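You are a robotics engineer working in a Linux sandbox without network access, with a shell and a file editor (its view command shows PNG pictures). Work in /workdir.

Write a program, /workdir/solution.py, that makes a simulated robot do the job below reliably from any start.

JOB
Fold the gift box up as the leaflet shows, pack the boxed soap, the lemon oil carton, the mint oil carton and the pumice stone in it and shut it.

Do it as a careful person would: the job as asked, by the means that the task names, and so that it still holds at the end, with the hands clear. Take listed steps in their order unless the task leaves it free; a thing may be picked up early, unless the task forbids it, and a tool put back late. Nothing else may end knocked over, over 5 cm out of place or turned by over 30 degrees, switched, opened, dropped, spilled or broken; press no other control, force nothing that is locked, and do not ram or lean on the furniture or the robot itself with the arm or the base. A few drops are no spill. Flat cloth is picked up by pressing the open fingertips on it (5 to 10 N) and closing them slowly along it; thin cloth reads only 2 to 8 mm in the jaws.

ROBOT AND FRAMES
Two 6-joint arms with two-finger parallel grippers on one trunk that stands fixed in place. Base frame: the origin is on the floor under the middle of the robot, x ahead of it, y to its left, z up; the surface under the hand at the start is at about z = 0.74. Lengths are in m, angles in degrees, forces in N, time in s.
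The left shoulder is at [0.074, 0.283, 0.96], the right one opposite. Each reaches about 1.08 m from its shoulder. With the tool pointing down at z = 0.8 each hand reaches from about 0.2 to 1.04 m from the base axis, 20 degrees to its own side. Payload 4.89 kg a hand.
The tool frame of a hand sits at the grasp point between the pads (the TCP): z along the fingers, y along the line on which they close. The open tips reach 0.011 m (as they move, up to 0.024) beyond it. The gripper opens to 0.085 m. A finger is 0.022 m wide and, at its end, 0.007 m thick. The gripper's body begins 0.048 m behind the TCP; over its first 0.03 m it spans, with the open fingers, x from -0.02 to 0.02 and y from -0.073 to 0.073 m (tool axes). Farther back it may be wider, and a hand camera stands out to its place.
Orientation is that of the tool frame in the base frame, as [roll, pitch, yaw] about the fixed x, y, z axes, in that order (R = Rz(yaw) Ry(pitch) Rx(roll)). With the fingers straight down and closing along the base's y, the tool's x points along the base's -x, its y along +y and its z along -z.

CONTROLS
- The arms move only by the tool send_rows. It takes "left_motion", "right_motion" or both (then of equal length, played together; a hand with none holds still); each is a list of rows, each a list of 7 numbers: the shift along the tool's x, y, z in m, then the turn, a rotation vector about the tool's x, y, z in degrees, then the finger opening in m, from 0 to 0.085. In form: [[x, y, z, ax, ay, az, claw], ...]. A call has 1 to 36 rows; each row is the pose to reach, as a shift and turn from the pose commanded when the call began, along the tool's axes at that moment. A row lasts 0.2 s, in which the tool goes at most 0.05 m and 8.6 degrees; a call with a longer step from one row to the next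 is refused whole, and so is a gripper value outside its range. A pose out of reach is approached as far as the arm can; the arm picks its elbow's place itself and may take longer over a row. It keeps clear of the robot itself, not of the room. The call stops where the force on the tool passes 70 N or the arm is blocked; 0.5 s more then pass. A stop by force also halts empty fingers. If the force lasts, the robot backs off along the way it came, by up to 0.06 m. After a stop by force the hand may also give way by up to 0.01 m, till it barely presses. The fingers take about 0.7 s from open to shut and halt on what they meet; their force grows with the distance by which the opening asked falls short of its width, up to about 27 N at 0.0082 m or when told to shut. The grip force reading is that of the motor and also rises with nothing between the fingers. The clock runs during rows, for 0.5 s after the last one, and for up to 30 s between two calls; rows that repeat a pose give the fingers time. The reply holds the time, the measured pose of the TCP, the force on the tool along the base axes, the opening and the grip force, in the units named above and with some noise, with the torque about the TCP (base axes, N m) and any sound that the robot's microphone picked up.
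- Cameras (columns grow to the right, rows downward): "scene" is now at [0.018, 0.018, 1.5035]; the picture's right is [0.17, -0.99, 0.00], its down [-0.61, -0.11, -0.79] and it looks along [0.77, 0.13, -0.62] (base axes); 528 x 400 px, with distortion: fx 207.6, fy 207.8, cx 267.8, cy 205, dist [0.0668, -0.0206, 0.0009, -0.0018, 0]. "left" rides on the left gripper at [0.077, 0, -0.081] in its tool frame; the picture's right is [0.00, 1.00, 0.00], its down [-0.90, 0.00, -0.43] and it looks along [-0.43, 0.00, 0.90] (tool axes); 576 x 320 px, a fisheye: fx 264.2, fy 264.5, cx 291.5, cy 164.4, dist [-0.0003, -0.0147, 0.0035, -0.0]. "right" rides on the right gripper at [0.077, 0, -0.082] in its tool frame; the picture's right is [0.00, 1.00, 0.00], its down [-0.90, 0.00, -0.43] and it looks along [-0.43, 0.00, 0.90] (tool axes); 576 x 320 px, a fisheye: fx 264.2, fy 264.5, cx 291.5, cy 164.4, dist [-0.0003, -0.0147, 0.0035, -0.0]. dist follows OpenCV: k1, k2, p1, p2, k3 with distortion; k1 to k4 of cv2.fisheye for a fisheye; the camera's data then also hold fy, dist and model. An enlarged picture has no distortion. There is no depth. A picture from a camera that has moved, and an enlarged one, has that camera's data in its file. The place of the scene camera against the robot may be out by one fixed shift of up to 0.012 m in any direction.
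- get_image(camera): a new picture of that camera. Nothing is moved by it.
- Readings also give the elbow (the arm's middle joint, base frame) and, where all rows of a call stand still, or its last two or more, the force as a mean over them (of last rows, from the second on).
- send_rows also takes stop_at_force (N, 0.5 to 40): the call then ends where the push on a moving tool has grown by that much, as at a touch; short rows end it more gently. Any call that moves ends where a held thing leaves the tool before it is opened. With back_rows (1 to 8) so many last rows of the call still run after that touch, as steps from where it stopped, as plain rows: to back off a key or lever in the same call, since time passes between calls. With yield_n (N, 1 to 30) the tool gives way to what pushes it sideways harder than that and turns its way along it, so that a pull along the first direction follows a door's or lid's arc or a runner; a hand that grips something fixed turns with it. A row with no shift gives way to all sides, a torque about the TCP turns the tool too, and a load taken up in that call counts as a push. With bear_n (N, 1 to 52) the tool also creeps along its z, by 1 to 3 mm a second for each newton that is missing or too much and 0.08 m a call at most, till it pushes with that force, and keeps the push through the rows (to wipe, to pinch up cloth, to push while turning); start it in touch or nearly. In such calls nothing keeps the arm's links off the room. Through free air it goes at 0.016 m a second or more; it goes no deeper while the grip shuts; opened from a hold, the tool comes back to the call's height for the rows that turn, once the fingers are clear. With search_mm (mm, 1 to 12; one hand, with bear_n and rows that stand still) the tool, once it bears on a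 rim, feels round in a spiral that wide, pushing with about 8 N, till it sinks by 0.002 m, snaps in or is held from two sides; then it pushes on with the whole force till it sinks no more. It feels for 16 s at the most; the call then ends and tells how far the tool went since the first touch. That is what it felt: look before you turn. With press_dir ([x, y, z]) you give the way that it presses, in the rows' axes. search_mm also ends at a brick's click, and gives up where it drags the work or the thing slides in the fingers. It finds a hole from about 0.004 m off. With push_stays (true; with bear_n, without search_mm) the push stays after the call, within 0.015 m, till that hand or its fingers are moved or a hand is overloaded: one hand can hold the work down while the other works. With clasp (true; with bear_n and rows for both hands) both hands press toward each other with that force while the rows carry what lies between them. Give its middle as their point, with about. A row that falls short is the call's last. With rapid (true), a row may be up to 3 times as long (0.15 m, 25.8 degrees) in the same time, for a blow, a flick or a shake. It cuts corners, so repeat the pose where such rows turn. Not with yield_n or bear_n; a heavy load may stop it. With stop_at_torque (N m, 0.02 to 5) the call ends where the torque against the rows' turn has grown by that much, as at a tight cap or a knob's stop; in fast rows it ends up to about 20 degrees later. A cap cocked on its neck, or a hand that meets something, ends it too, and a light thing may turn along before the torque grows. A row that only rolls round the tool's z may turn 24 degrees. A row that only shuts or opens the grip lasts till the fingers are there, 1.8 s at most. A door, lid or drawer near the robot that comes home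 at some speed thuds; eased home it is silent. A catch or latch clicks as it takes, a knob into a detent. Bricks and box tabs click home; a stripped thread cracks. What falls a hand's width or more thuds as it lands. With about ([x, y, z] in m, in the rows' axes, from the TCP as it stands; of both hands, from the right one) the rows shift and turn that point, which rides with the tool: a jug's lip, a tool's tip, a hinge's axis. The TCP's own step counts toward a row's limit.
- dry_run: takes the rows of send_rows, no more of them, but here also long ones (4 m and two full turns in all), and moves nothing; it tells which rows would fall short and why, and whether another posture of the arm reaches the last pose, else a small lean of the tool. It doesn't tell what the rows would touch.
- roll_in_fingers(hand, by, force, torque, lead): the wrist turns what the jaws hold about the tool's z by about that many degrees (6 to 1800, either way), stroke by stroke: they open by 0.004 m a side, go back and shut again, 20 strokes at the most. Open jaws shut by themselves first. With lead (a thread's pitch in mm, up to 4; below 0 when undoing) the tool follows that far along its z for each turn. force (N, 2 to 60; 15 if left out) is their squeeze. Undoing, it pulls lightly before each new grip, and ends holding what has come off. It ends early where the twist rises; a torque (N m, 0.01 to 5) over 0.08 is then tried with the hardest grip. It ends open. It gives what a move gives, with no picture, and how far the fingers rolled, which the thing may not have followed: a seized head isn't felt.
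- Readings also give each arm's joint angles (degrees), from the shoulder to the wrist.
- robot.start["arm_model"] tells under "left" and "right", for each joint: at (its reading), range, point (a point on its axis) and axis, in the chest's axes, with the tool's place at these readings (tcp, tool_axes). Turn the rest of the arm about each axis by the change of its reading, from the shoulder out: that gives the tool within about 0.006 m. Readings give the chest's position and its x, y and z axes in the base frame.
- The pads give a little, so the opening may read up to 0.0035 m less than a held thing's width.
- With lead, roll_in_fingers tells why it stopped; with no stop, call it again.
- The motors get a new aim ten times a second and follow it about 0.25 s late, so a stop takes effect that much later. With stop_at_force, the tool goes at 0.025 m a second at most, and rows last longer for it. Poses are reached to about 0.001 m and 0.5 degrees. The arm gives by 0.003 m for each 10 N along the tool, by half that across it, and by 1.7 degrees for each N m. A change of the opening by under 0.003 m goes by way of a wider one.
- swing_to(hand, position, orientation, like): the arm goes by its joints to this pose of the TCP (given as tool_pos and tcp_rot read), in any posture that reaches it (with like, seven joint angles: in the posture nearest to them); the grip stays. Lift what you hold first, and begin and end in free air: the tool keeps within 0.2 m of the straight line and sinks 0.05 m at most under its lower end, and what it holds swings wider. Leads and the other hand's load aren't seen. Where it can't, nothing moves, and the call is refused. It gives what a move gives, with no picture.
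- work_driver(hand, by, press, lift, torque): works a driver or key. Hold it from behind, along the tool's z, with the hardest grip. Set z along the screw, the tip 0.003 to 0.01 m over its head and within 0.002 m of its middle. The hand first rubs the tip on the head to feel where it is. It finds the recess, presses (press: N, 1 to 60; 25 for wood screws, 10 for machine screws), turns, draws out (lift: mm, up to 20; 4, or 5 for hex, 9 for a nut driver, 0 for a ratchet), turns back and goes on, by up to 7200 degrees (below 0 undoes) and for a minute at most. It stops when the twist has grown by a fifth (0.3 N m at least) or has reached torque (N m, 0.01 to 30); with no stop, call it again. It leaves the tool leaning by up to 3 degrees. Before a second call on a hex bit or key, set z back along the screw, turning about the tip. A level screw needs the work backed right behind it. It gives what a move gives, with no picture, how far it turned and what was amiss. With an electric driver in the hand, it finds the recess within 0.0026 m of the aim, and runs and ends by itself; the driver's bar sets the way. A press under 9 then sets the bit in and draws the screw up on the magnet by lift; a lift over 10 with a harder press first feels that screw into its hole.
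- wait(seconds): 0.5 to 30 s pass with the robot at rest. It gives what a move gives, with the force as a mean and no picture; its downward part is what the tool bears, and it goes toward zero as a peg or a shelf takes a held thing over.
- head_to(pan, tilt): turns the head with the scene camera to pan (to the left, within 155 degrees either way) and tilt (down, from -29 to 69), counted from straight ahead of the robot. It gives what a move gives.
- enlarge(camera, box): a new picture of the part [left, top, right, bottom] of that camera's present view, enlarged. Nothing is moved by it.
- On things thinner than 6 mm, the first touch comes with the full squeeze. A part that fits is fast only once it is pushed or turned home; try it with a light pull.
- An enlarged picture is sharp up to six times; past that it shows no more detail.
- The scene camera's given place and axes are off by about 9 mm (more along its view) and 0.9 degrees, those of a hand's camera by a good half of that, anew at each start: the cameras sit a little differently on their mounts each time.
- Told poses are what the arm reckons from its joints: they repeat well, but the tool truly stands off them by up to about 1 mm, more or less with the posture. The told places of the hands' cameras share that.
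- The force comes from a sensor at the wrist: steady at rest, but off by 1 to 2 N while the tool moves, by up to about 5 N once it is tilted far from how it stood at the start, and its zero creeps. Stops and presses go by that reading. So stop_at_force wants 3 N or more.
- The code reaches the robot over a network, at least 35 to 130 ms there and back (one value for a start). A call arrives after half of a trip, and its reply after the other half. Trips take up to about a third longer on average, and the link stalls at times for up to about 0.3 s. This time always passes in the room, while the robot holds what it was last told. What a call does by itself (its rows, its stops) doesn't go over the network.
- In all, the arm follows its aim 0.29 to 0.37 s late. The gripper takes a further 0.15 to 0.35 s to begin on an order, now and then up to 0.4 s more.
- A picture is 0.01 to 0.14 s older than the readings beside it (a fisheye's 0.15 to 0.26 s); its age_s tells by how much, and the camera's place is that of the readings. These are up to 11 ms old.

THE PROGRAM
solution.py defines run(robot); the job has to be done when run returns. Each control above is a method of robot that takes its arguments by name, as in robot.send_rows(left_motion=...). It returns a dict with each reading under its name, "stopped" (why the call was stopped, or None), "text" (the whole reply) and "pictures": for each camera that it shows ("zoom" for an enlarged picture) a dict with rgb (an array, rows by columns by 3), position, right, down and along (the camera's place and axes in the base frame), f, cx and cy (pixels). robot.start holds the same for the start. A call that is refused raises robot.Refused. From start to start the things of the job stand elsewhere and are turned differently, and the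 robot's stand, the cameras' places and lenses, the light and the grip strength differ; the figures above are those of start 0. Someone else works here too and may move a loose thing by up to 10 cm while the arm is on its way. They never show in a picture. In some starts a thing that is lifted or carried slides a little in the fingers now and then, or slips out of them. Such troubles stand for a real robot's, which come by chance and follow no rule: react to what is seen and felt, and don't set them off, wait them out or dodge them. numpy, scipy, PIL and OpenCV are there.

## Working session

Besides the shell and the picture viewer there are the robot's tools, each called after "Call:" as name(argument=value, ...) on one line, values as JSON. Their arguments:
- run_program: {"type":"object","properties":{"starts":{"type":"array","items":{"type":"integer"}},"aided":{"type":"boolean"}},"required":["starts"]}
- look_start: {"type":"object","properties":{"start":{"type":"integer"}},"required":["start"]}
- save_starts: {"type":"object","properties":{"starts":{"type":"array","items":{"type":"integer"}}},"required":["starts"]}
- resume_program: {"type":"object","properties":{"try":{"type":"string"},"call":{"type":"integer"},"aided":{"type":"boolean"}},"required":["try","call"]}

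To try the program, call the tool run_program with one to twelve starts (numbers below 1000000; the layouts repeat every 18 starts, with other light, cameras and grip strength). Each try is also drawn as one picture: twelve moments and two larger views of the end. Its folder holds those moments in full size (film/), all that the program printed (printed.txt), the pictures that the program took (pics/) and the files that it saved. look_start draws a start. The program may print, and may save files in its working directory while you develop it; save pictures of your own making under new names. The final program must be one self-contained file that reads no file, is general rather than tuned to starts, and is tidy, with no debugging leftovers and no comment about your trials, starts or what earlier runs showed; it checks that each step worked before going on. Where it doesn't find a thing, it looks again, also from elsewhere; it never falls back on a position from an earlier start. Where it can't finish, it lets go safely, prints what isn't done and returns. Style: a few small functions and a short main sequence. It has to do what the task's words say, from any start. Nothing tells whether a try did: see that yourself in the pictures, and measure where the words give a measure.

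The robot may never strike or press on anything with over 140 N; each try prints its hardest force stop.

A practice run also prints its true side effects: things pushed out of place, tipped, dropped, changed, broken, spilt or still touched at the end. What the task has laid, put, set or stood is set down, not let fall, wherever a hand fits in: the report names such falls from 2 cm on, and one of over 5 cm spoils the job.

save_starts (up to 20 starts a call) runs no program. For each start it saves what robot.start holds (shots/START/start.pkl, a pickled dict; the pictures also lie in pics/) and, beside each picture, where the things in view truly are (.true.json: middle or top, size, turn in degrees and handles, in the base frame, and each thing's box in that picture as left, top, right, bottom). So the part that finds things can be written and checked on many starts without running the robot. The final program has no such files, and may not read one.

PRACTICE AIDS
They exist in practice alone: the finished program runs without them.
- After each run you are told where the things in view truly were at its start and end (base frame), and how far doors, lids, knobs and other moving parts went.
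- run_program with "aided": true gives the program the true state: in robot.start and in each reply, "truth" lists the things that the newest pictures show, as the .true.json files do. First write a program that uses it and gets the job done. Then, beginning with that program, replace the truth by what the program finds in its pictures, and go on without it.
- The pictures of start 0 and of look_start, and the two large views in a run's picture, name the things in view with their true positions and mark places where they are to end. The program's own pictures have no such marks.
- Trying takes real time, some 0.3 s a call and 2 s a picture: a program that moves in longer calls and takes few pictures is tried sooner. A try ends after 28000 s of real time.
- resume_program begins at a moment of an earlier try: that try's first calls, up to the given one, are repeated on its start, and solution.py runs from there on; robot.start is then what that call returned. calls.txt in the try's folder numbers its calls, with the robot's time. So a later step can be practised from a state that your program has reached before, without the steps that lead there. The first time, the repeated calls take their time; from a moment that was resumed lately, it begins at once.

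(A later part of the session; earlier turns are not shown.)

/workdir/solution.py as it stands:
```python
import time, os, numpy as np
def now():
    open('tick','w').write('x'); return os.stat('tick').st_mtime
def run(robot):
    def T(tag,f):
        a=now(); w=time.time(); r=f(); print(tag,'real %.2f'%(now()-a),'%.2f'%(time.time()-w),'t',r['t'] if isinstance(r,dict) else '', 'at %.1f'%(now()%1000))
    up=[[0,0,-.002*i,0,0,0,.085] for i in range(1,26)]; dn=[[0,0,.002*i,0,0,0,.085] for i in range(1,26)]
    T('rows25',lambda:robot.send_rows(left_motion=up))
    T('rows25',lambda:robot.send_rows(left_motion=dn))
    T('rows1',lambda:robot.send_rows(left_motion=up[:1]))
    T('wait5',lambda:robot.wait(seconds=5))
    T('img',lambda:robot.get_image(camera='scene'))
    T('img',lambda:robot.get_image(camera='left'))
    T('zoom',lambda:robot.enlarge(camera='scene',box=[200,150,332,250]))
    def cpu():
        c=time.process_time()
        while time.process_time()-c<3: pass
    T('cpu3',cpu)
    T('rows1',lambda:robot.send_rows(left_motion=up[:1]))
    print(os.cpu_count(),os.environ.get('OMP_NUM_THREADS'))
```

```bash
cd /workdir; ls; ls src dev; wc -l src/*.py dev/*.py; cat dev/build.sh
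```

```text
dev
pics
runs
shots
solution.py
src
start0
dev:
build.sh
cam.py
geo.py
lay.py
leaf.png
lib0.py
lib1.py
m1.py
m2.py
m3.py
m_close_ok.py
mont.png
mont.py
o.png
o014.png
o019.png
o023.png
o028.png
ops1.py
ops2.py
ops3.py
ops4.py
sheet.py
trace.py
truth_eyes.py
v.py

src:
a_geometry.py
b_paths.py
c_plan.py
d_motion.py
e_actions.py
f_steps.py
g_vision.py
h_main.py
   279 src/a_geometry.py
   129 src/b_paths.py
   150 src/c_plan.py
   199 src/d_motion.py
   249 src/e_actions.py
    68 src/f_steps.py
   297 src/g_vision.py
   189 src/h_main.py
    25 dev/cam.py
    11 dev/geo.py
    15 dev/lay.py
    30 dev/lib0.py
    85 dev/lib1.py
    17 dev/m1.py
     4 dev/m2.py
    19 dev/m3.py
    19 dev/m_close_ok.py
    11 dev/mont.py
    40 dev/ops1.py
    22 dev/ops2.py
    64 dev/ops3.py
    37 dev/ops4.py
    11 dev/sheet.py
    80 dev/trace.py
    38 dev/truth_eyes.py
    16 dev/v.py
  2104 total
#!/bin/bash
# usage: build.sh [extra dev files]; vision file from $EYES
cd /workdir; cat src/a_*.py src/b_*.py src/c_*.py src/d_*.py src/e_*.py src/f_*.py ${EYES:-src/g_*.py} src/h_*.py "$@" > solution.py; python3 -m py_compile solution.py && rm -rf __pycache__; wc -l solution.py
```

```bash
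cd /workdir; cat src/a_geometry.py src/b_paths.py
```

```text
"""Fold a flat mailer box, pack four goods in it and shut it, with two arms.

Lengths are in mm, angles in degrees.  The world frame is the robot's base frame
with z counted from the table top.  The box frame lies in the middle of the box's
floor, with x along the front wall and y toward the lid.
"""
import itertools
import re
from collections import namedtuple
from functools import cached_property, partial

import cv2
import numpy as np
from scipy import ndimage
from scipy.spatial import cKDTree
from scipy.spatial.transform import Rotation

HANDS = ("left", "right")
SIDES = {"left": -1, "right": 1}
TABLE = 740.0
CARD = 2.7
X, Y, Z = np.eye(3)


class Trouble(Exception):
    """A step did not go as planned."""


# ---------------------------------------------------------------- geometry

# A hand's pose: the middle between its finger tips, its axes and its opening.
Pose = namedtuple("Pose", "tip axes width")


def cos(angle):
    return np.cos(np.radians(angle))


def sin(angle):
    return np.sin(np.radians(angle))


def bearing(vector):
    return np.degrees(np.arctan2(vector[1], vector[0]))


def wrap(angle, period=360):
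    return (angle + period / 2) % period - period / 2


def heading(angle):
    return np.array([cos(angle), sin(angle), 0.0])


def unit(vectors):
    return vectors / np.linalg.norm(vectors, axis=-1, keepdims=True)


def turn(axis, angle):
    return cv2.Rodrigues(np.radians(np.asarray(axis, float) * angle))[0]


def down(yaw, lean=0.0, toward=None):
    """Axes of a hand that points down with its x along yaw and then leans over."""
    toward = yaw if toward is None else toward
    return turn(heading(toward + 90), lean) @ turn(Z, yaw) @ np.diag([1.0, -1.0, -1.0])


def pose(tip, axes, width=0.0):
    return Pose(np.array(tip, float), axes, width)


def edge_pose(point, axes, width, edge):
    """The pose that puts `edge` (tool axes, from between the tips) on `point`."""
    return pose(np.asarray(point, float) - axes @ np.asarray(edge, float), axes, width)


def backed(at, distance):
    return at._replace(tip=at.tip - at.axes[:, 2] * distance)


def raised(at, height):
    return at._replace(tip=at.tip + Z * height)


def opened(at, width):
    return at._replace(width=width)


def flipped(at):
    """The same grip with the fingers swapped."""
    return at._replace(axes=at.axes * [-1, -1, 1])


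def tip_length(width):
    """How far the finger tips reach beyond the TCP."""
    return np.interp(width, [20, 40, 60, 85], [24.2, 22.6, 19.1, 11.2])


class Frame:
    """A rigid placement; called on points, a pose or a frame, it carries them along."""

    def __init__(self, origin=(0, 0, 0), axes=np.eye(3)):
        self.origin, self.axes = np.array(origin, float), axes

    def __call__(self, thing):
        if isinstance(thing, Pose):
            return Pose(self(thing.tip), self.axes @ thing.axes, thing.width)
        if isinstance(thing, Frame):
            return Frame(self(thing.origin), self.axes @ thing.axes)
        return np.asarray(thing, float) @ self.axes.T + self.origin

    def inverse(self):
        return Frame(-self.origin @ self.axes, self.axes.T)


def on_table(x, y, yaw):
    return Frame((x, y, 0), turn(Z, yaw))


def place_of(frame):
    return np.array([*frame.origin[:2], bearing(frame.axes[:, 0])])


# ---------------------------------------------------------------- the box

Panel = namedtuple("Panel", "parent hinge outward outline")


def mirrored(half):
    return half + [(-x, y) for x, y in half[::-1]]


def cut_pattern():
    """The panels of the flat blank, each after the one it is hinged to."""
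    panels = {
        "floor": Panel(None, (0, 0), 0, mirrored([(91.5, -71.6), (91.5, 71.6)])),
        "front": Panel("floor", (0, -71.6), -90, mirrored([(91.5, -71.6), (91.5, -114.6)])),
        "rim": Panel("front", (0, -114.6), -90, mirrored([(89, -114.6), (89, -121.2)])),
        "inner": Panel("rim", (0, -121.2), -90, mirrored(
            [(87.5, -121.2), (85.5, -163.5), (68, -163.5), (66, -166.5), (35, -166.5), (33, -163.5)])),
        "back": Panel("floor", (0, 71.6), 90, mirrored([(91.5, 71.6), (91.5, 114.5)])),
        "lid": Panel("back", (0, 114.5), 90, mirrored([(87, 114.5), (87, 247.5)])),
        "flap": Panel("lid", (0, 247.5), 90, mirrored([(82, 247.5), (70, 282)])),
    }
    for side, s in SIDES.items():
        for name, parent, hinge, outward, outline in (
            ("side", "floor", (91.5, 0), 90 - 90 * s,
             [(91.5, -68.2), (134.8, -68.2), (134.8, 68.2), (91.5, 68.2)]),
            ("front ear", f"{side} side", (113, -68.2), -90,
             [(93.5, -68.2), (93.5, -124.5), (125, -124.5), (133.3, -106), (133.3, -68.2)]),
            ("back ear", f"{side} side", (113, 68.2), 90,
             [(93.5, 68.2), (93.5, 117), (124, 117), (133.3, 99), (133.3, 68.2)]),
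            ("wing", "lid", (87, 191), 90 - 90 * s,
             [(87, 119), (97, 122), (110, 135), (122, 157), (122, 226), (87, 240)]),
        ):
            panels[f"{side} {name}"] = Panel(parent, (s * hinge[0], hinge[1]), outward,
                                             [(s * x, y) for x, y in outline])
    return panels


PANELS = cut_pattern()
FLAT = dict.fromkeys(PANELS, 0.0)


def fold(angles):
    """For each panel, the frame that takes it from the flat blank to these crease angles."""
    frames = {None: Frame()}
    for name, panel in PANELS.items():
        hinge = np.array([*panel.hinge, CARD / 2])
        axes = turn(heading(panel.outward - 90), angles[name])
        frames[name] = frames[panel.parent](Frame(hinge - axes @ hinge, axes))
    return frames


def beads(corners, spacing):
    """Points along a closed outline, no farther apart than `spacing`."""
    corners = np.array(corners, float)
    return np.vstack([np.linspace(a, b, int(np.linalg.norm(b - a) / spacing) + 1, endpoint=False)
                      for a, b in zip(corners, np.roll(corners, -1, axis=0))])


def dots(outline):
    """Points all over a panel."""
    border = beads([(x, y, CARD / 2) for x, y in outline], 20)
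    middle = border.mean(0)
    return np.vstack([border, (middle + 0.65 * (border - middle))[::2], (middle + 0.3 * (border - middle))[::4]])


DOTS = {name: dots(panel.outline) for name, panel in PANELS.items()}


def card_points(angles):
    """Points on all panels, in the box frame."""
    frames = fold(angles)
    return np.vstack([frames[name](points) for name, points in DOTS.items()])


# ---------------------------------------------------------------- the goods

BOARD = 9.0
Good = namedtuple("Good", "size rounding slot")
GOODS = {
    "boxed soap": Good((72, 46, 26), 2, (-37, -19)),
    "lemon oil carton": Good((68, 30, 30), 2, (-41, 34)),
    "mint oil carton": Good((68, 30, 30), 2, (41, 34)),
    "pumice stone": Good((58, 38, 23), 15, (43, -19)),
}


def block_points(size):
    """Points on the sides of a block that stands on its frame's origin."""
    rim = beads(mirrored([(size[0] / 2, -size[1] / 2), (size[0] / 2, size[1] / 2)]), 10)
    return np.array([(x, y, z) for x, y in rim for z in (size[2] / 2, size[2])])


# ---------------------------------------------------------------- the arms

SHOULDER = {"left": np.array([60.0, 420.0, 960 - TABLE]), "right": np.array([60.0, -420.0, 960 - TABLE])}
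UPPER_ARM, FOREARM, WRIST_SIDE, WRIST_LINK, HAND_LENGTH = 425.0, 392.0, 134.0, 100.0, 242.0

# Balls that cover a hand and its wrist: x, y, z from the TCP and the radius.
HAND_BALLS = np.array([
    [0, 0, -44, 26], [0, 42, -48, 25], [0, -42, -48, 25], [0, 0, -90, 40], [0, 0, -135, 43],
    [0, 0, -185, 48], [80, 0, -78, 25], [52, 0, -85, 15], [-38, 0, -76, 26], [0, 0, -242, 62]], float)
BALL_RADII = np.r_[[11, 11, 15, 15], HAND_BALLS[:, 3], [62] * 7, [80] * 3]

Posture = namedtuple("Posture", "slack roll balls")


def wrist_axes(hand, wrist, along):
    """For a wrist point and a tool direction: the arm's sideways axis and its last link."""
    offset = (wrist - SHOULDER[hand]) * [1, 1, 0]
    distance = np.maximum(np.linalg.norm(offset, axis=-1), WRIST_SIDE + 1)
    pan = np.arctan2(offset[..., 1], offset[..., 0]) - SIDES[hand] * np.arcsin(WRIST_SIDE / distance)
    across = np.stack([-np.sin(pan), np.cos(pan), 0 * pan], axis=-1)
    return across, unit(np.cross(along, across))


def posture(hand, at):
    """Spare reach, the last joint's angle and the covering balls for one pose or a stack of them."""
    width = np.asarray(at.width, float)[..., None]
    x, y, z = (at.axes[..., i] for i in range(3))
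    tcp = at.tip - z * tip_length(width)
    wrist = tcp - z * HAND_LENGTH
    across, link = wrist_axes(hand, wrist, z)
    joint = wrist - link * WRIST_LINK
    span = joint - across * SIDES[hand] * WRIST_SIDE - SHOULDER[hand]
    length = np.linalg.norm(span, axis=-1, keepdims=True)
    ahead = (length ** 2 + UPPER_ARM ** 2 - FOREARM ** 2) / (2 * length)
    elbow = unit(span) * ahead + np.cross(unit(span), across) * np.sqrt(np.maximum(UPPER_ARM ** 2 - ahead ** 2, 0))
    balls = [at.tip + y * s * (width / 2 + out) - z * back for out, back in ((2, 11), (8, 30)) for s in (-1, 1)]
    balls += [tcp + at.axes @ ball[:3] for ball in HAND_BALLS]
    balls += [joint - link * 15, wrist - link * 50, joint - across * SIDES[hand] * 67]
    balls += [SHOULDER[hand] + span + (elbow - span) * part for part in (0, 0.25, 0.5, 0.75)]
    balls += [SHOULDER[hand] + elbow + across * SIDES[hand] * 10]
    balls += [SHOULDER[hand] + elbow * part + across * SIDES[hand] * 138 for part in (1, 0.7)]
    roll = np.degrees(np.arctan2(np.sum(np.cross(x, link) * z, axis=-1), -np.sum(x * link, axis=-1)))
    return Posture(UPPER_ARM + FOREARM - length[..., 0], roll, np.stack(balls, axis=-2))


def rolled_to(hand, tip, along, roll, width):
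    """The pose with this tool direction and this angle of the last joint."""
    link = wrist_axes(hand, tip - along * (tip_length(width) + HAND_LENGTH), along)[1]
    x = turn(along, roll) @ -link
    return pose(tip, np.column_stack([x, np.cross(along, x), along]), width)


def stack(poses):
    return Pose(*(np.array(column) for column in zip(*poses)))


def pick(poses, index):
    return Pose(*(column[index] for column in poses))


def carried(frame, poses):
    """A stack of poses, carried along by a frame."""
    return Pose(frame(poses.tip), frame.axes @ poses.axes, poses.width)


# ---------------------------------------------------------------- hand paths, in the box frame

LIFT_WIDTH = 40.0
FINGER_HALF = 11.0
SKEW = 4.0


def panel_frame(name):
    """On the panel's crease, with x toward its free edge."""
    panel = PANELS[name]
    return on_table(*panel.hinge, panel.outward)


def corner_at(x, z, side, roll=0.0, yaw=0.0, lean=0.0, height=0.0):
    """Open fingers before a panel's free edge, with the inner corner of one of them at x, z."""
    axes = turn(Y, lean) @ turn(Z, yaw) @ turn(X, roll) @ down(0)
    return edge_pose((x, 26 * side, z), axes, LIFT_WIDTH, (-FINGER_HALF, -26 * side, -height))


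def lift_path(length, edge, level):
    """One finger presses on the edge and drags it up; then the other, still low, gets under it."""
    def pressing(rise):
        return edge - 4 - length + np.sqrt(length ** 2 - rise ** 2)
    path = [corner_at(edge - 3.5, level, 1, yaw=SKEW)] * 2
    path += [corner_at(pressing(rise), level + rise, 1, 1.1 * rise, SKEW) for rise in (2.5, 5, 7.5, 10)]
    return path + [corner_at(pressing(10) + back, level + 10, 1, 11, yaw)
                   for yaw, back in ((2, 0), (0, 0), (-2, 1), (-SKEW, 3))]


def carry_path(length, edge, level):
    """The lifted edge rides on the second finger while the hand squares up and leans out."""
    first, last = (16, 60) if length < 60 else (8, 40)
    path = []
    for part in np.linspace(0, 1, 11):
        angle = first + part * (last - first)
        radius = length - 3.5 + part * (2.2 if length < 60 else -5.5)
        skew = min(1, 2.2 * (1 - part))
        path.append(corner_at(edge - length + radius * cos(angle), level + radius * sin(angle), -1,
                              11 * skew, -SKEW * skew, min(25, 4 + 44 * part), 9))
    return path


def push_pose(length, angle, shift=0.0):
    """Both finger tips on the outer face of a panel that stands at this angle."""
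    radius = min(length - 9, 80)
    return corner_at(shift + radius * cos(angle) + CARD / 2 * sin(angle),
                     CARD / 2 + radius * sin(angle) - CARD / 2 * cos(angle), -1, lean=25)


def ear_pose(s, t, x, y, z, lean=0.0, width=0.0):
    """At the ear on side s and end t, with the inner finger's pad at x."""
    return pose((s * (x + width / 2), t * y, z), down(-90, lean, 90 - 90 * s), width)


def ear_sweep(s, t, angle):
    """The inner finger bends the ear to this angle; the outer one backs the side wall."""
    x = 90 - 39 * sin(angle)
    return ear_pose(s, t, x, 80.5 + 39 * cos(angle), 15, 0, np.interp(angle, [110, 135], [104, 96]) - x)


def ear_paths(s, t):
    """The way down beside an ear, the push that turns it in, the overbending and the way out."""
    approach = [ear_pose(s, t, 128, 108, 75, 20), ear_pose(s, t, 125, 108, 12, 20)]
    push = [ear_pose(s, t, *at) for at in ((100, 108, 12, 20), (82, 108, 12, 20), (66, 100, 12, 12), (60, 90, 14))]
    bend = [ear_pose(s, t, 51, 90, 15, 0, 53)] * 3 + [ear_sweep(s, t, angle) for angle in range(90, 151, 6)]
    leave = [ear_sweep(s, t, angle) for angle in (138, 126, 114, 102, 90, 80)] + [ear_pose(s, t, 51, 90, 75, 0, 53)]
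    return approach, push, bend, leave


def roll_pose(y, z, lean, width, edge=0.0):
    """Fingers across the front wall, with a tip edge of the inner one at y, z."""
    return edge_pose((0, y, z), down(0, lean, -90), width, (0, -width / 2 - edge, 0))


def roll_paths():
    """The front wall up, the inner wall over, and both squeezed together."""
    rise = [roll_pose(-73.1 - 80 * cos(angle), 1.4 + 80 * sin(angle), 30, 40, 7)
            for angle in (28, 35, 45, 55, 65, 75, 85, 92)]
    over = [roll_pose(-71.6 + np.interp(angle, [45, 80], [2, -2]) + 39 * sin(angle) - 1.4 * cos(angle),
                      44.4 + 39 * cos(angle) + 1.4 * sin(angle), np.interp(angle, [15, 80], [30, 10]), 40, 7)
            for angle in (15, 30, 45, 60, 70, 80)]
    squeeze = [roll_pose(y, z, lean, y + outer) for y, z, lean, outer in (
        (-42, 44, 8, 80), (-42, 38, 4, 80), (-42, 32, 0, 80), (-42, 26, 0, 77), (-43, 20, 0, 75), (-44, 15, 0, 74),
        (-48, 13, 0, 73), (-52, 13, 0, 73), (-56, 14, 0, 73), (-60, 15, 0, 73), (-64, 16, 0, 73))]
    return [roll_pose(-168, 85, 30, 40, 7), roll_pose(-165, 38, 30, 40, 7)], rise, over, squeeze


def lid_frames(back, lid, flap=0.0):
    frames = fold({**FLAT, "back": back, "lid": lid, "flap": flap})
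    return frames["lid"], frames["flap"]


def wing_grip(s, back, width=0.0):
    """Pinching a lid wing while the back wall stands at this angle."""
    return lid_frames(back, 0)[0](pose((88.5 * s, 194.5, 15.4), down(90, 45), width))


def lid_push(back, lid, distance, lean, width=70.0):
    """The upper of two open fingers on the lid's outer face, this far from its crease."""
    point = lid_frames(back, lid)[0]((0, 114.5 + distance, 0))
    return edge_pose(point, down(180, lean, 90), width, (0, -width / 2, 0))


def lid_straddle(lid, width, backing=(0, 72.0, 36.0)):
    """One finger on the lid and the other behind the back wall."""
    frame = lid_frames(90, lid)[0]
    offset, along = backing - frame((0, 114.5, 0)), frame.axes[:, 1]
    distance = offset @ along + np.sqrt(width ** 2 - offset @ offset + (offset @ along) ** 2)
    span = along * distance - offset
    return lid_push(90, lid, distance, np.degrees(np.arctan2(span[2], -span[1])), width)


def front_push(point, lean):
    """Shut fingers that lean out over the front, with their leading edge on a point."""
    return edge_pose(point, down(-90, lean), 0, (-FINGER_HALF, 0, 0))


def flap_push(lid, flap, radius, gap=0.0):
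    return front_push(lid_frames(90, lid, flap)[1]((0, 247.5 + radius, -gap)), 18)


def lid_paths():
    """The way in under the resting lid, and the push that takes it over the box."""
    behind = pose((0, 300, 70), down(180, 60, 90), 70)
    over = [lid_push(*at) for at in ((36, 0, 120, 60), (50, 0, 115, 60), (70, 3, 110, 58),
                                     (88, 6, 100, 55), (90, 15, 75, 52), (90, 25, 62, 50))]
    return [raised(behind, 50), behind], over + [lid_straddle(lid, 70) for lid in (40, 50, 58, 62)]
```

```bash
cd /workdir; cat src/c_plan.py src/d_motion.py
```

```text
# ---------------------------------------------------------------- planning

# One step of the job.  `leads` and `helpers` list the ways the two hands can do it, each as a
# stack of key poses; `support` are the points of the box that have to rest on the table.
Step = namedtuple("Step", "name action check result leads helpers support hands")
Choice = namedtuple("Choice", "margin hand lead helper")
NO_CHOICE = Choice(-np.inf, None, None, None)
AMPLE = 30.0


def other(hand):
    return HANDS[1 - HANDS.index(hand)]


def both_ways(keys):
    """A path as it is and with the fingers swapped."""
    return [stack(keys), stack([flipped(at) for at in keys])]


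def gaps(balls, points):
    """How far each ball is from the nearest of the points in a tree."""
    return points.query(balls, distance_upper_bound=160)[0] - BALL_RADII[:balls.shape[-2]]


def gap_between(balls, others):
    """The least gap from one hand's balls, in all their poses, to each set of the other's."""
    first, second = balls.reshape(-1, 3), others.reshape(-1, 3)
    apart = np.sqrt(np.maximum(np.sum(second ** 2, 1)[:, None] + np.sum(first ** 2, 1) - 2 * second @ first.T, 0))
    apart = (apart - np.resize(BALL_RADII, len(first))).min(1) - np.resize(BALL_RADII, len(second))
    return apart.reshape(len(others), -1).min(1)


def holds(spots, shapes):
    """Poses in which a hand can press on one of the spots, clear of the card in all these shapes."""
    poses = [edge_pose(spot, down(toward, lean), 0, (FINGER_HALF, 0, 0))
             for lean in (28, 14, 42) for spot in spots for toward in range(0, 360, 30)]
    poses = stack([way for at in poses for way in (at, flipped(at))])
    card = np.vstack([card_points(shape) for shape in shapes])
    clear = gaps(posture("left", poses).balls[:, :14], cKDTree(card[card[:, 2] > spots[0][2] + 5])).min(1) > 2
    return pick(poses, (clear, None))


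def difference(start, end):
    """From one place of the box to another, turning the short way."""
    change = np.array(end - start, float)
    change[..., 2] = wrap(change[..., 2])
    return change


def effort(start, end):
    return np.linalg.norm(difference(start, end) / [100, 100, 30], axis=-1)


class Room:
    """The table's near edge and what stands on the table."""

    def __init__(self, normal, offset, obstacles):
        self.normal, self.offset = np.array([*normal, 0.0]), offset
        self.obstacles, self.tall = cKDTree(obstacles), obstacles[obstacles[:, 2] > 50]
        self.ground = cKDTree(obstacles[obstacles[:, 2] == 0, :2])

    def depth(self, points):
        """How far points lie behind the table's edge."""
        return points @ self.normal - self.offset

    def freedom(self, hand, poses, obstacles=None):
        """For paths of key poses: the least margin to the arm's limits and the room, and the balls."""
        slack, roll, balls = posture(hand, poses)
        margin = np.minimum(slack - 12, 2 * (171 - abs(roll))).min(-1)
        margin[np.ptp(roll, axis=-1) > 150] = -np.inf
        margin[(balls[..., 4:, 2] - BALL_RADII[4:]).min((-1, -2)) < 2] = -np.inf
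        open_ways = margin > 0
        if open_ways.any():
            apart = gaps(balls[open_ways], self.obstacles if obstacles is None else obstacles)
            margin[open_ways] = np.minimum(margin[open_ways], apart.min((-1, -2)))
        return np.minimum(margin, AMPLE), balls

    def choose(self, step, box):
        """The hands and the variants that do a step with most to spare."""
        best = NO_CHOICE
        if self.depth(box(step.support)).min() < 0:
            return best
        for hand in step.hands:
            margins, balls = self.freedom(hand, carried(box, step.leads))
            if margins.max() <= max(best.margin, 0):
                continue
            if step.helpers is None:
                best = Choice(margins.max(), hand, margins.argmax(), None)
                continue
            spare, helper_balls = self.freedom(other(hand), carried(box, step.helpers))
            for lead in np.flatnonzero(margins > 0):
                ways = np.flatnonzero(spare > max(best.margin, 0))
                if margins[lead] > best.margin and len(ways):
                    apart = gap_between(balls[lead], helper_balls[ways])
                    total = np.minimum(np.minimum(spare[ways], apart), margins[lead])
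                    if total.max() > best.margin:
                        best = Choice(total.max(), hand, lead, ways[total.argmax()])
        return best

    def places(self, outline):
        """Places and turns for the box, all over the free near part of the table."""
        along = np.cross(Z, self.normal)
        spots = [self.normal * (self.offset + depth) + along * shift
                 for depth in range(80, 260, 20) for shift in range(-500, 501, 25)]
        places = np.array([(*spot[:2], yaw) for spot in spots for yaw in range(-180, 180, 15)
                           if all(np.hypot(*(spot - SHOULDER[hand])[:2]) < 1120 for hand in HANDS)])
        return places[self.elbow_room(places, outline) > 20]

    def elbow_room(self, places, outline):
        """For each place of the box, the gap from its outline to the things on the table."""
        places = np.atleast_2d(places)
        c, s = cos(places[:, 2:]), sin(places[:, 2:])
        x, y = outline[:, 0], outline[:, 1]
        points = np.stack([places[:, :1] + c * x - s * y, places[:, 1:2] + s * x + c * y], axis=-1)
        return self.ground.query(points, distance_upper_bound=80)[0].min(1)

    def margins(self, steps, place, needed):
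        """The margins of as many steps in a row as can be done at a place."""
        margins = (self.choose(step, on_table(*place)).margin for step in steps)
        return list(itertools.takewhile(lambda margin: margin >= needed, margins))

    def work_place(self, steps, outline, now):
        """The place where most steps in a row can be done, and their margins there."""
        places = self.places(outline)
        best = (0, -np.inf, None, [])
        for place in places[np.argsort(effort(now, places))]:
            needed = best[1] + effort(now, place)
            if not best[0] or self.margins(steps[best[0]:][:1], place, 10) or (
                    needed < AMPLE and self.margins(steps[best[0] - 1:][:1], place, needed)):
                margins = self.margins(steps, place, 10)
                score = (len(margins), min(margins, default=-np.inf) - effort(now, place))
                if score > best[:2]:
                    best = (*score, place, margins)
        if not best[0]:
            raise Trouble("there is no place within reach for it")
        return best[2:]

    def slide_toward(self, outline, now, goal):
        """The end of the first leg of a way along which the box can slide to the goal."""
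        needed = min(15, self.elbow_room(now, outline)[0] - 2)
        places = self.places(outline)
        places = places[effort(now, places) > 0.3]
        for via in [goal, *places[np.argsort(effort(now, places) + effort(places, goal))]]:
            way = [start + part * difference(start, end) for start, end in ((now, via), (via, goal))
                   for part in np.linspace(0, 1, 12)]
            if self.elbow_room(way, outline).min() >= needed:
                return via
        raise Trouble("there is no room to slide the box")


# ---------------------------------------------------------------- moving the arms

def between(start, end, part):
    twist = Rotation.from_matrix(start.axes.T @ end.axes).as_rotvec()
    return Pose(start.tip + part * (end.tip - start.tip), start.axes @ Rotation.from_rotvec(part * twist).as_matrix(),
                start.width + part * (end.width - start.width))


def tcp(at):
    return at.tip - at.axes[:, 2] * tip_length(at.width)


def rows_needed(start, end, stride):
    shift = max(np.linalg.norm(end.tip - start.tip), np.linalg.norm(tcp(end) - tcp(start)))
    twist = np.degrees(Rotation.from_matrix(start.axes.T @ end.axes).magnitude())
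    return max(1, int(np.ceil(max(shift / stride, twist / min(8, 2 * stride)) - 1e-6)))


def row(start, end):
    twist = Rotation.from_matrix(start.axes.T @ end.axes).as_rotvec(degrees=True)
    shift = (tcp(end) - tcp(start)) @ start.axes / 1000
    return [float(value) for value in (*shift, *twist, np.clip(end.width, 0, 85) / 1000)]


class Arms:
    """Sends paths to the robot and keeps track of the poses it has been told."""

    def __init__(self, robot):
        self.robot, self.reply, self.heard = robot, robot.start, ""
        self.things = cKDTree([(0, 0, -TABLE)])
        self.told = {hand: pose(Z, None, min(85, self.width(hand))) for hand in HANDS}
        self.told = {hand: self.measured(hand) for hand in HANDS}

    def width(self, hand):
        return 1000 * self.reply[f"{hand}_width"]

    def force(self, hand):
        return np.array(self.reply.get(f"{hand}_mean force") or self.reply[f"{hand}_ft_force"])

    def measured(self, hand):
        axes = Rotation.from_euler("xyz", self.reply[f"{hand}_tcp_rot"], degrees=True).as_matrix()
        width = self.told[hand].width
        return pose(1000 * np.array(self.reply[f"{hand}_tool_pos"]) - Z * TABLE + axes[:, 2] * tip_length(width),
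                    axes, width)

    def wait(self, seconds):
        self.reply = self.robot.wait(seconds=seconds)

    def move(self, paths, stride, carrying=False, **options):
        """Plays equally long paths, at most `stride` mm a row.  Tells whether a touch ended them."""
        rows, last = {hand: [] for hand in paths}, dict(self.told)
        for ends in zip(*paths.values()):
            count = max(rows_needed(last[hand], end, stride) for hand, end in zip(paths, ends))
            for hand, end in zip(paths, ends):
                rows[hand] += [between(last[hand], end, part / count) for part in range(1, count + 1)]
                last[hand] = end
        while all(rows.values()):
            sent = {hand: rest[:36] for hand, rest in rows.items()}
            self.reply = self.robot.send_rows(**options, **{
                f"{hand}_motion": [row(self.told[hand], at) for at in part] for hand, part in sent.items()})
            self.heard += str(self.reply.get("heard") or "")
            self.told.update({hand: part[-1] for hand, part in sent.items()})
            stopped = self.reply["stopped"]
            if stopped:
                return self.after_stop(stopped, rows, stride, carrying, options)
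            if "out of reach" in self.reply["text"]:
                self.told = {hand: self.measured(hand) for hand in HANDS}
                raise Trouble("a pose was out of reach")
            rows = {hand: rest[36:] for hand, rest in rows.items()}
        return False

    def after_stop(self, stopped, rows, stride, carrying, options):
        """Card that slides off the fingers also stops a call; then the rest of it is played."""
        done = re.search(r"row (\d+)", stopped)
        done = int(done.group(1)) if done else 1
        for hand, rest in rows.items():
            self.told[hand] = rest[min(done, len(rest)) - 1]
        self.told = {hand: self.measured(hand) for hand in HANDS}
        if "as was asked" in stopped:
            return True
        if carrying or "left the tool" not in stopped:
            raise Trouble(stopped)
        return self.move({hand: rest[min(done, len(rest) - 1):] for hand, rest in rows.items()}, stride, **options)

    def press(self, hand, direction, newtons, path, stride=20, **options):
        """Pushes with a set force all along a path."""
        self.move({hand: path}, stride, bear_n=newtons,
                  press_dir=[float(value) for value in direction @ self.told[hand].axes], **options)
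        self.told[hand] = self.measured(hand)

    def settle(self, hand):
        """In free air, where a hand follows its orders, takes out what pressing has added to them."""
        told, measured = self.told[hand], self.measured(hand)
        part = 0.9 if np.linalg.norm(measured.tip - told.tip) > 1.5 else 0.3
        self.told[hand] = between(told, measured, part)

    def balls(self, hand):
        return posture(hand, self.told[hand]).balls

    def travel(self, hand, end, carrying=False):
        """Draws a hand back from among the things, then goes round them and the other arm."""
        start = backed(self.told[hand], 75) if self.told[hand].tip[2] < 60 else self.told[hand]
        path = free_way(hand, start, end, self.things, self.balls(other(hand)), 35 if carrying else 18)
        self.move({hand: [between(self.told[hand], start, 0.3), start] + path}, 45, carrying)
        self.settle(hand)


class Hand:
    """One arm, commanded in some frame.  In the odd ways of a step its fingers are swapped."""

    def __init__(self, arms, name, frame, way=0):
        self.arms, self.name, self.frame, self.way, self.flip = arms, name, frame, way, way % 2

    def within(self, frame):
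        return Hand(self.arms, self.name, self.frame(frame), self.way)

    def world(self, path):
        return [self.frame(flipped(at) if self.flip else at) for at in path]

    def local(self, at):
        return self.frame.inverse()(flipped(at) if self.flip else at)

    def where(self):
        return self.local(self.arms.measured(self.name))

    def force(self):
        return self.arms.force(self.name) @ self.frame.axes

    def go(self, path, stride, **options):
        return self.arms.move({self.name: self.world(path)}, stride, **options)

    def fly(self, path, stride=20, **options):
        """A move that ends in free air."""
        self.go(path, stride, **options)
        self.arms.settle(self.name)

    def travel(self, at, **options):
        self.arms.travel(self.name, *self.world([at]), **options)

    def touch(self, at, stride, newtons=3):
        """Goes toward a pose and tells whether something stopped it."""
        return self.go([at], stride, stop_at_force=newtons)

    def press(self, direction, newtons, seconds, **options):
        still = [self.arms.told[self.name]] * round(5 * seconds)
        self.arms.press(self.name, self.frame.axes @ direction, newtons, still, **options)

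    def grip(self, width):
        """Sets the opening, with the TCP kept still, and returns what it then reads."""
        at = self.arms.told[self.name]
        at = pose(tcp(at) + at.axes[:, 2] * tip_length(width), at.axes, width)
        self.arms.move({self.name: [at] * 5}, 20)
        return self.arms.width(self.name)


def sweep(hand, stops):
    """Poses from stop to stop, with the last joint turning evenly and so within its range."""
    path = []
    for start, end in zip(stops, stops[1:]):
        rolls = posture(hand, stack([start, end])).roll
        tilt = np.degrees(np.linalg.norm(end.axes[:, 2] - start.axes[:, 2]))
        count = int(max(np.linalg.norm(end.tip - start.tip) / 36, (np.ptp(rolls) + tilt) / 7)) + 1
        for part in np.arange(1, count + 1) / count:
            def mix(first, second):
                return first + part * (second - first)
            path.append(rolled_to(hand, mix(start.tip, end.tip), unit(mix(start.axes[:, 2], end.axes[:, 2])),
                                  mix(*rolls), mix(start.width, end.width)))
    return path


def free_way(hand, start, end, things, other_balls, wanted):
    """A path through the air that keeps clear of the things, the table and the other arm."""
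    def clearance(poses):
        slack, _, balls = posture(hand, poses)
        return np.min([slack + 5, gaps(balls, things).min(1), gap_between(other_balls, balls),
                       (balls[..., 2] - BALL_RADII).min(1)], axis=0)

    at_ends = clearance(stack([start, end]))
    random, tried = np.random.default_rng(0), []
    for attempt in range(200):
        stops = [start, end]
        if attempt:
            homeward = unit((SHOULDER[hand] - end.tip) * [1, 1, 0])
            spread = min(20 + 3 * attempt, 130)
            detours = [random.normal(0, spread, 3) * [1, 1, 0.5] + (Z + homeward / 2) * spread for _ in stops]
            stops[1:1] = [at._replace(tip=at.tip + detour) for at, detour in zip(stops, detours)]
        path = sweep(hand, stops)
        poses = stack(path)
        from_ends = np.linalg.norm(poses.tip[:, None] - [start.tip, end.tip], axis=-1)
        needed = np.minimum(wanted, (at_ends - 3 + 0.15 * from_ends).min(1))
        tried.append(((clearance(poses) - needed).min(), path))
        if tried[-1][0] >= 0:
            break
    spare, path = max(tried, key=lambda option: option[0])
    if spare < -10:
        raise Trouble(f"there is no free way for the {hand} hand")
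    return path
```

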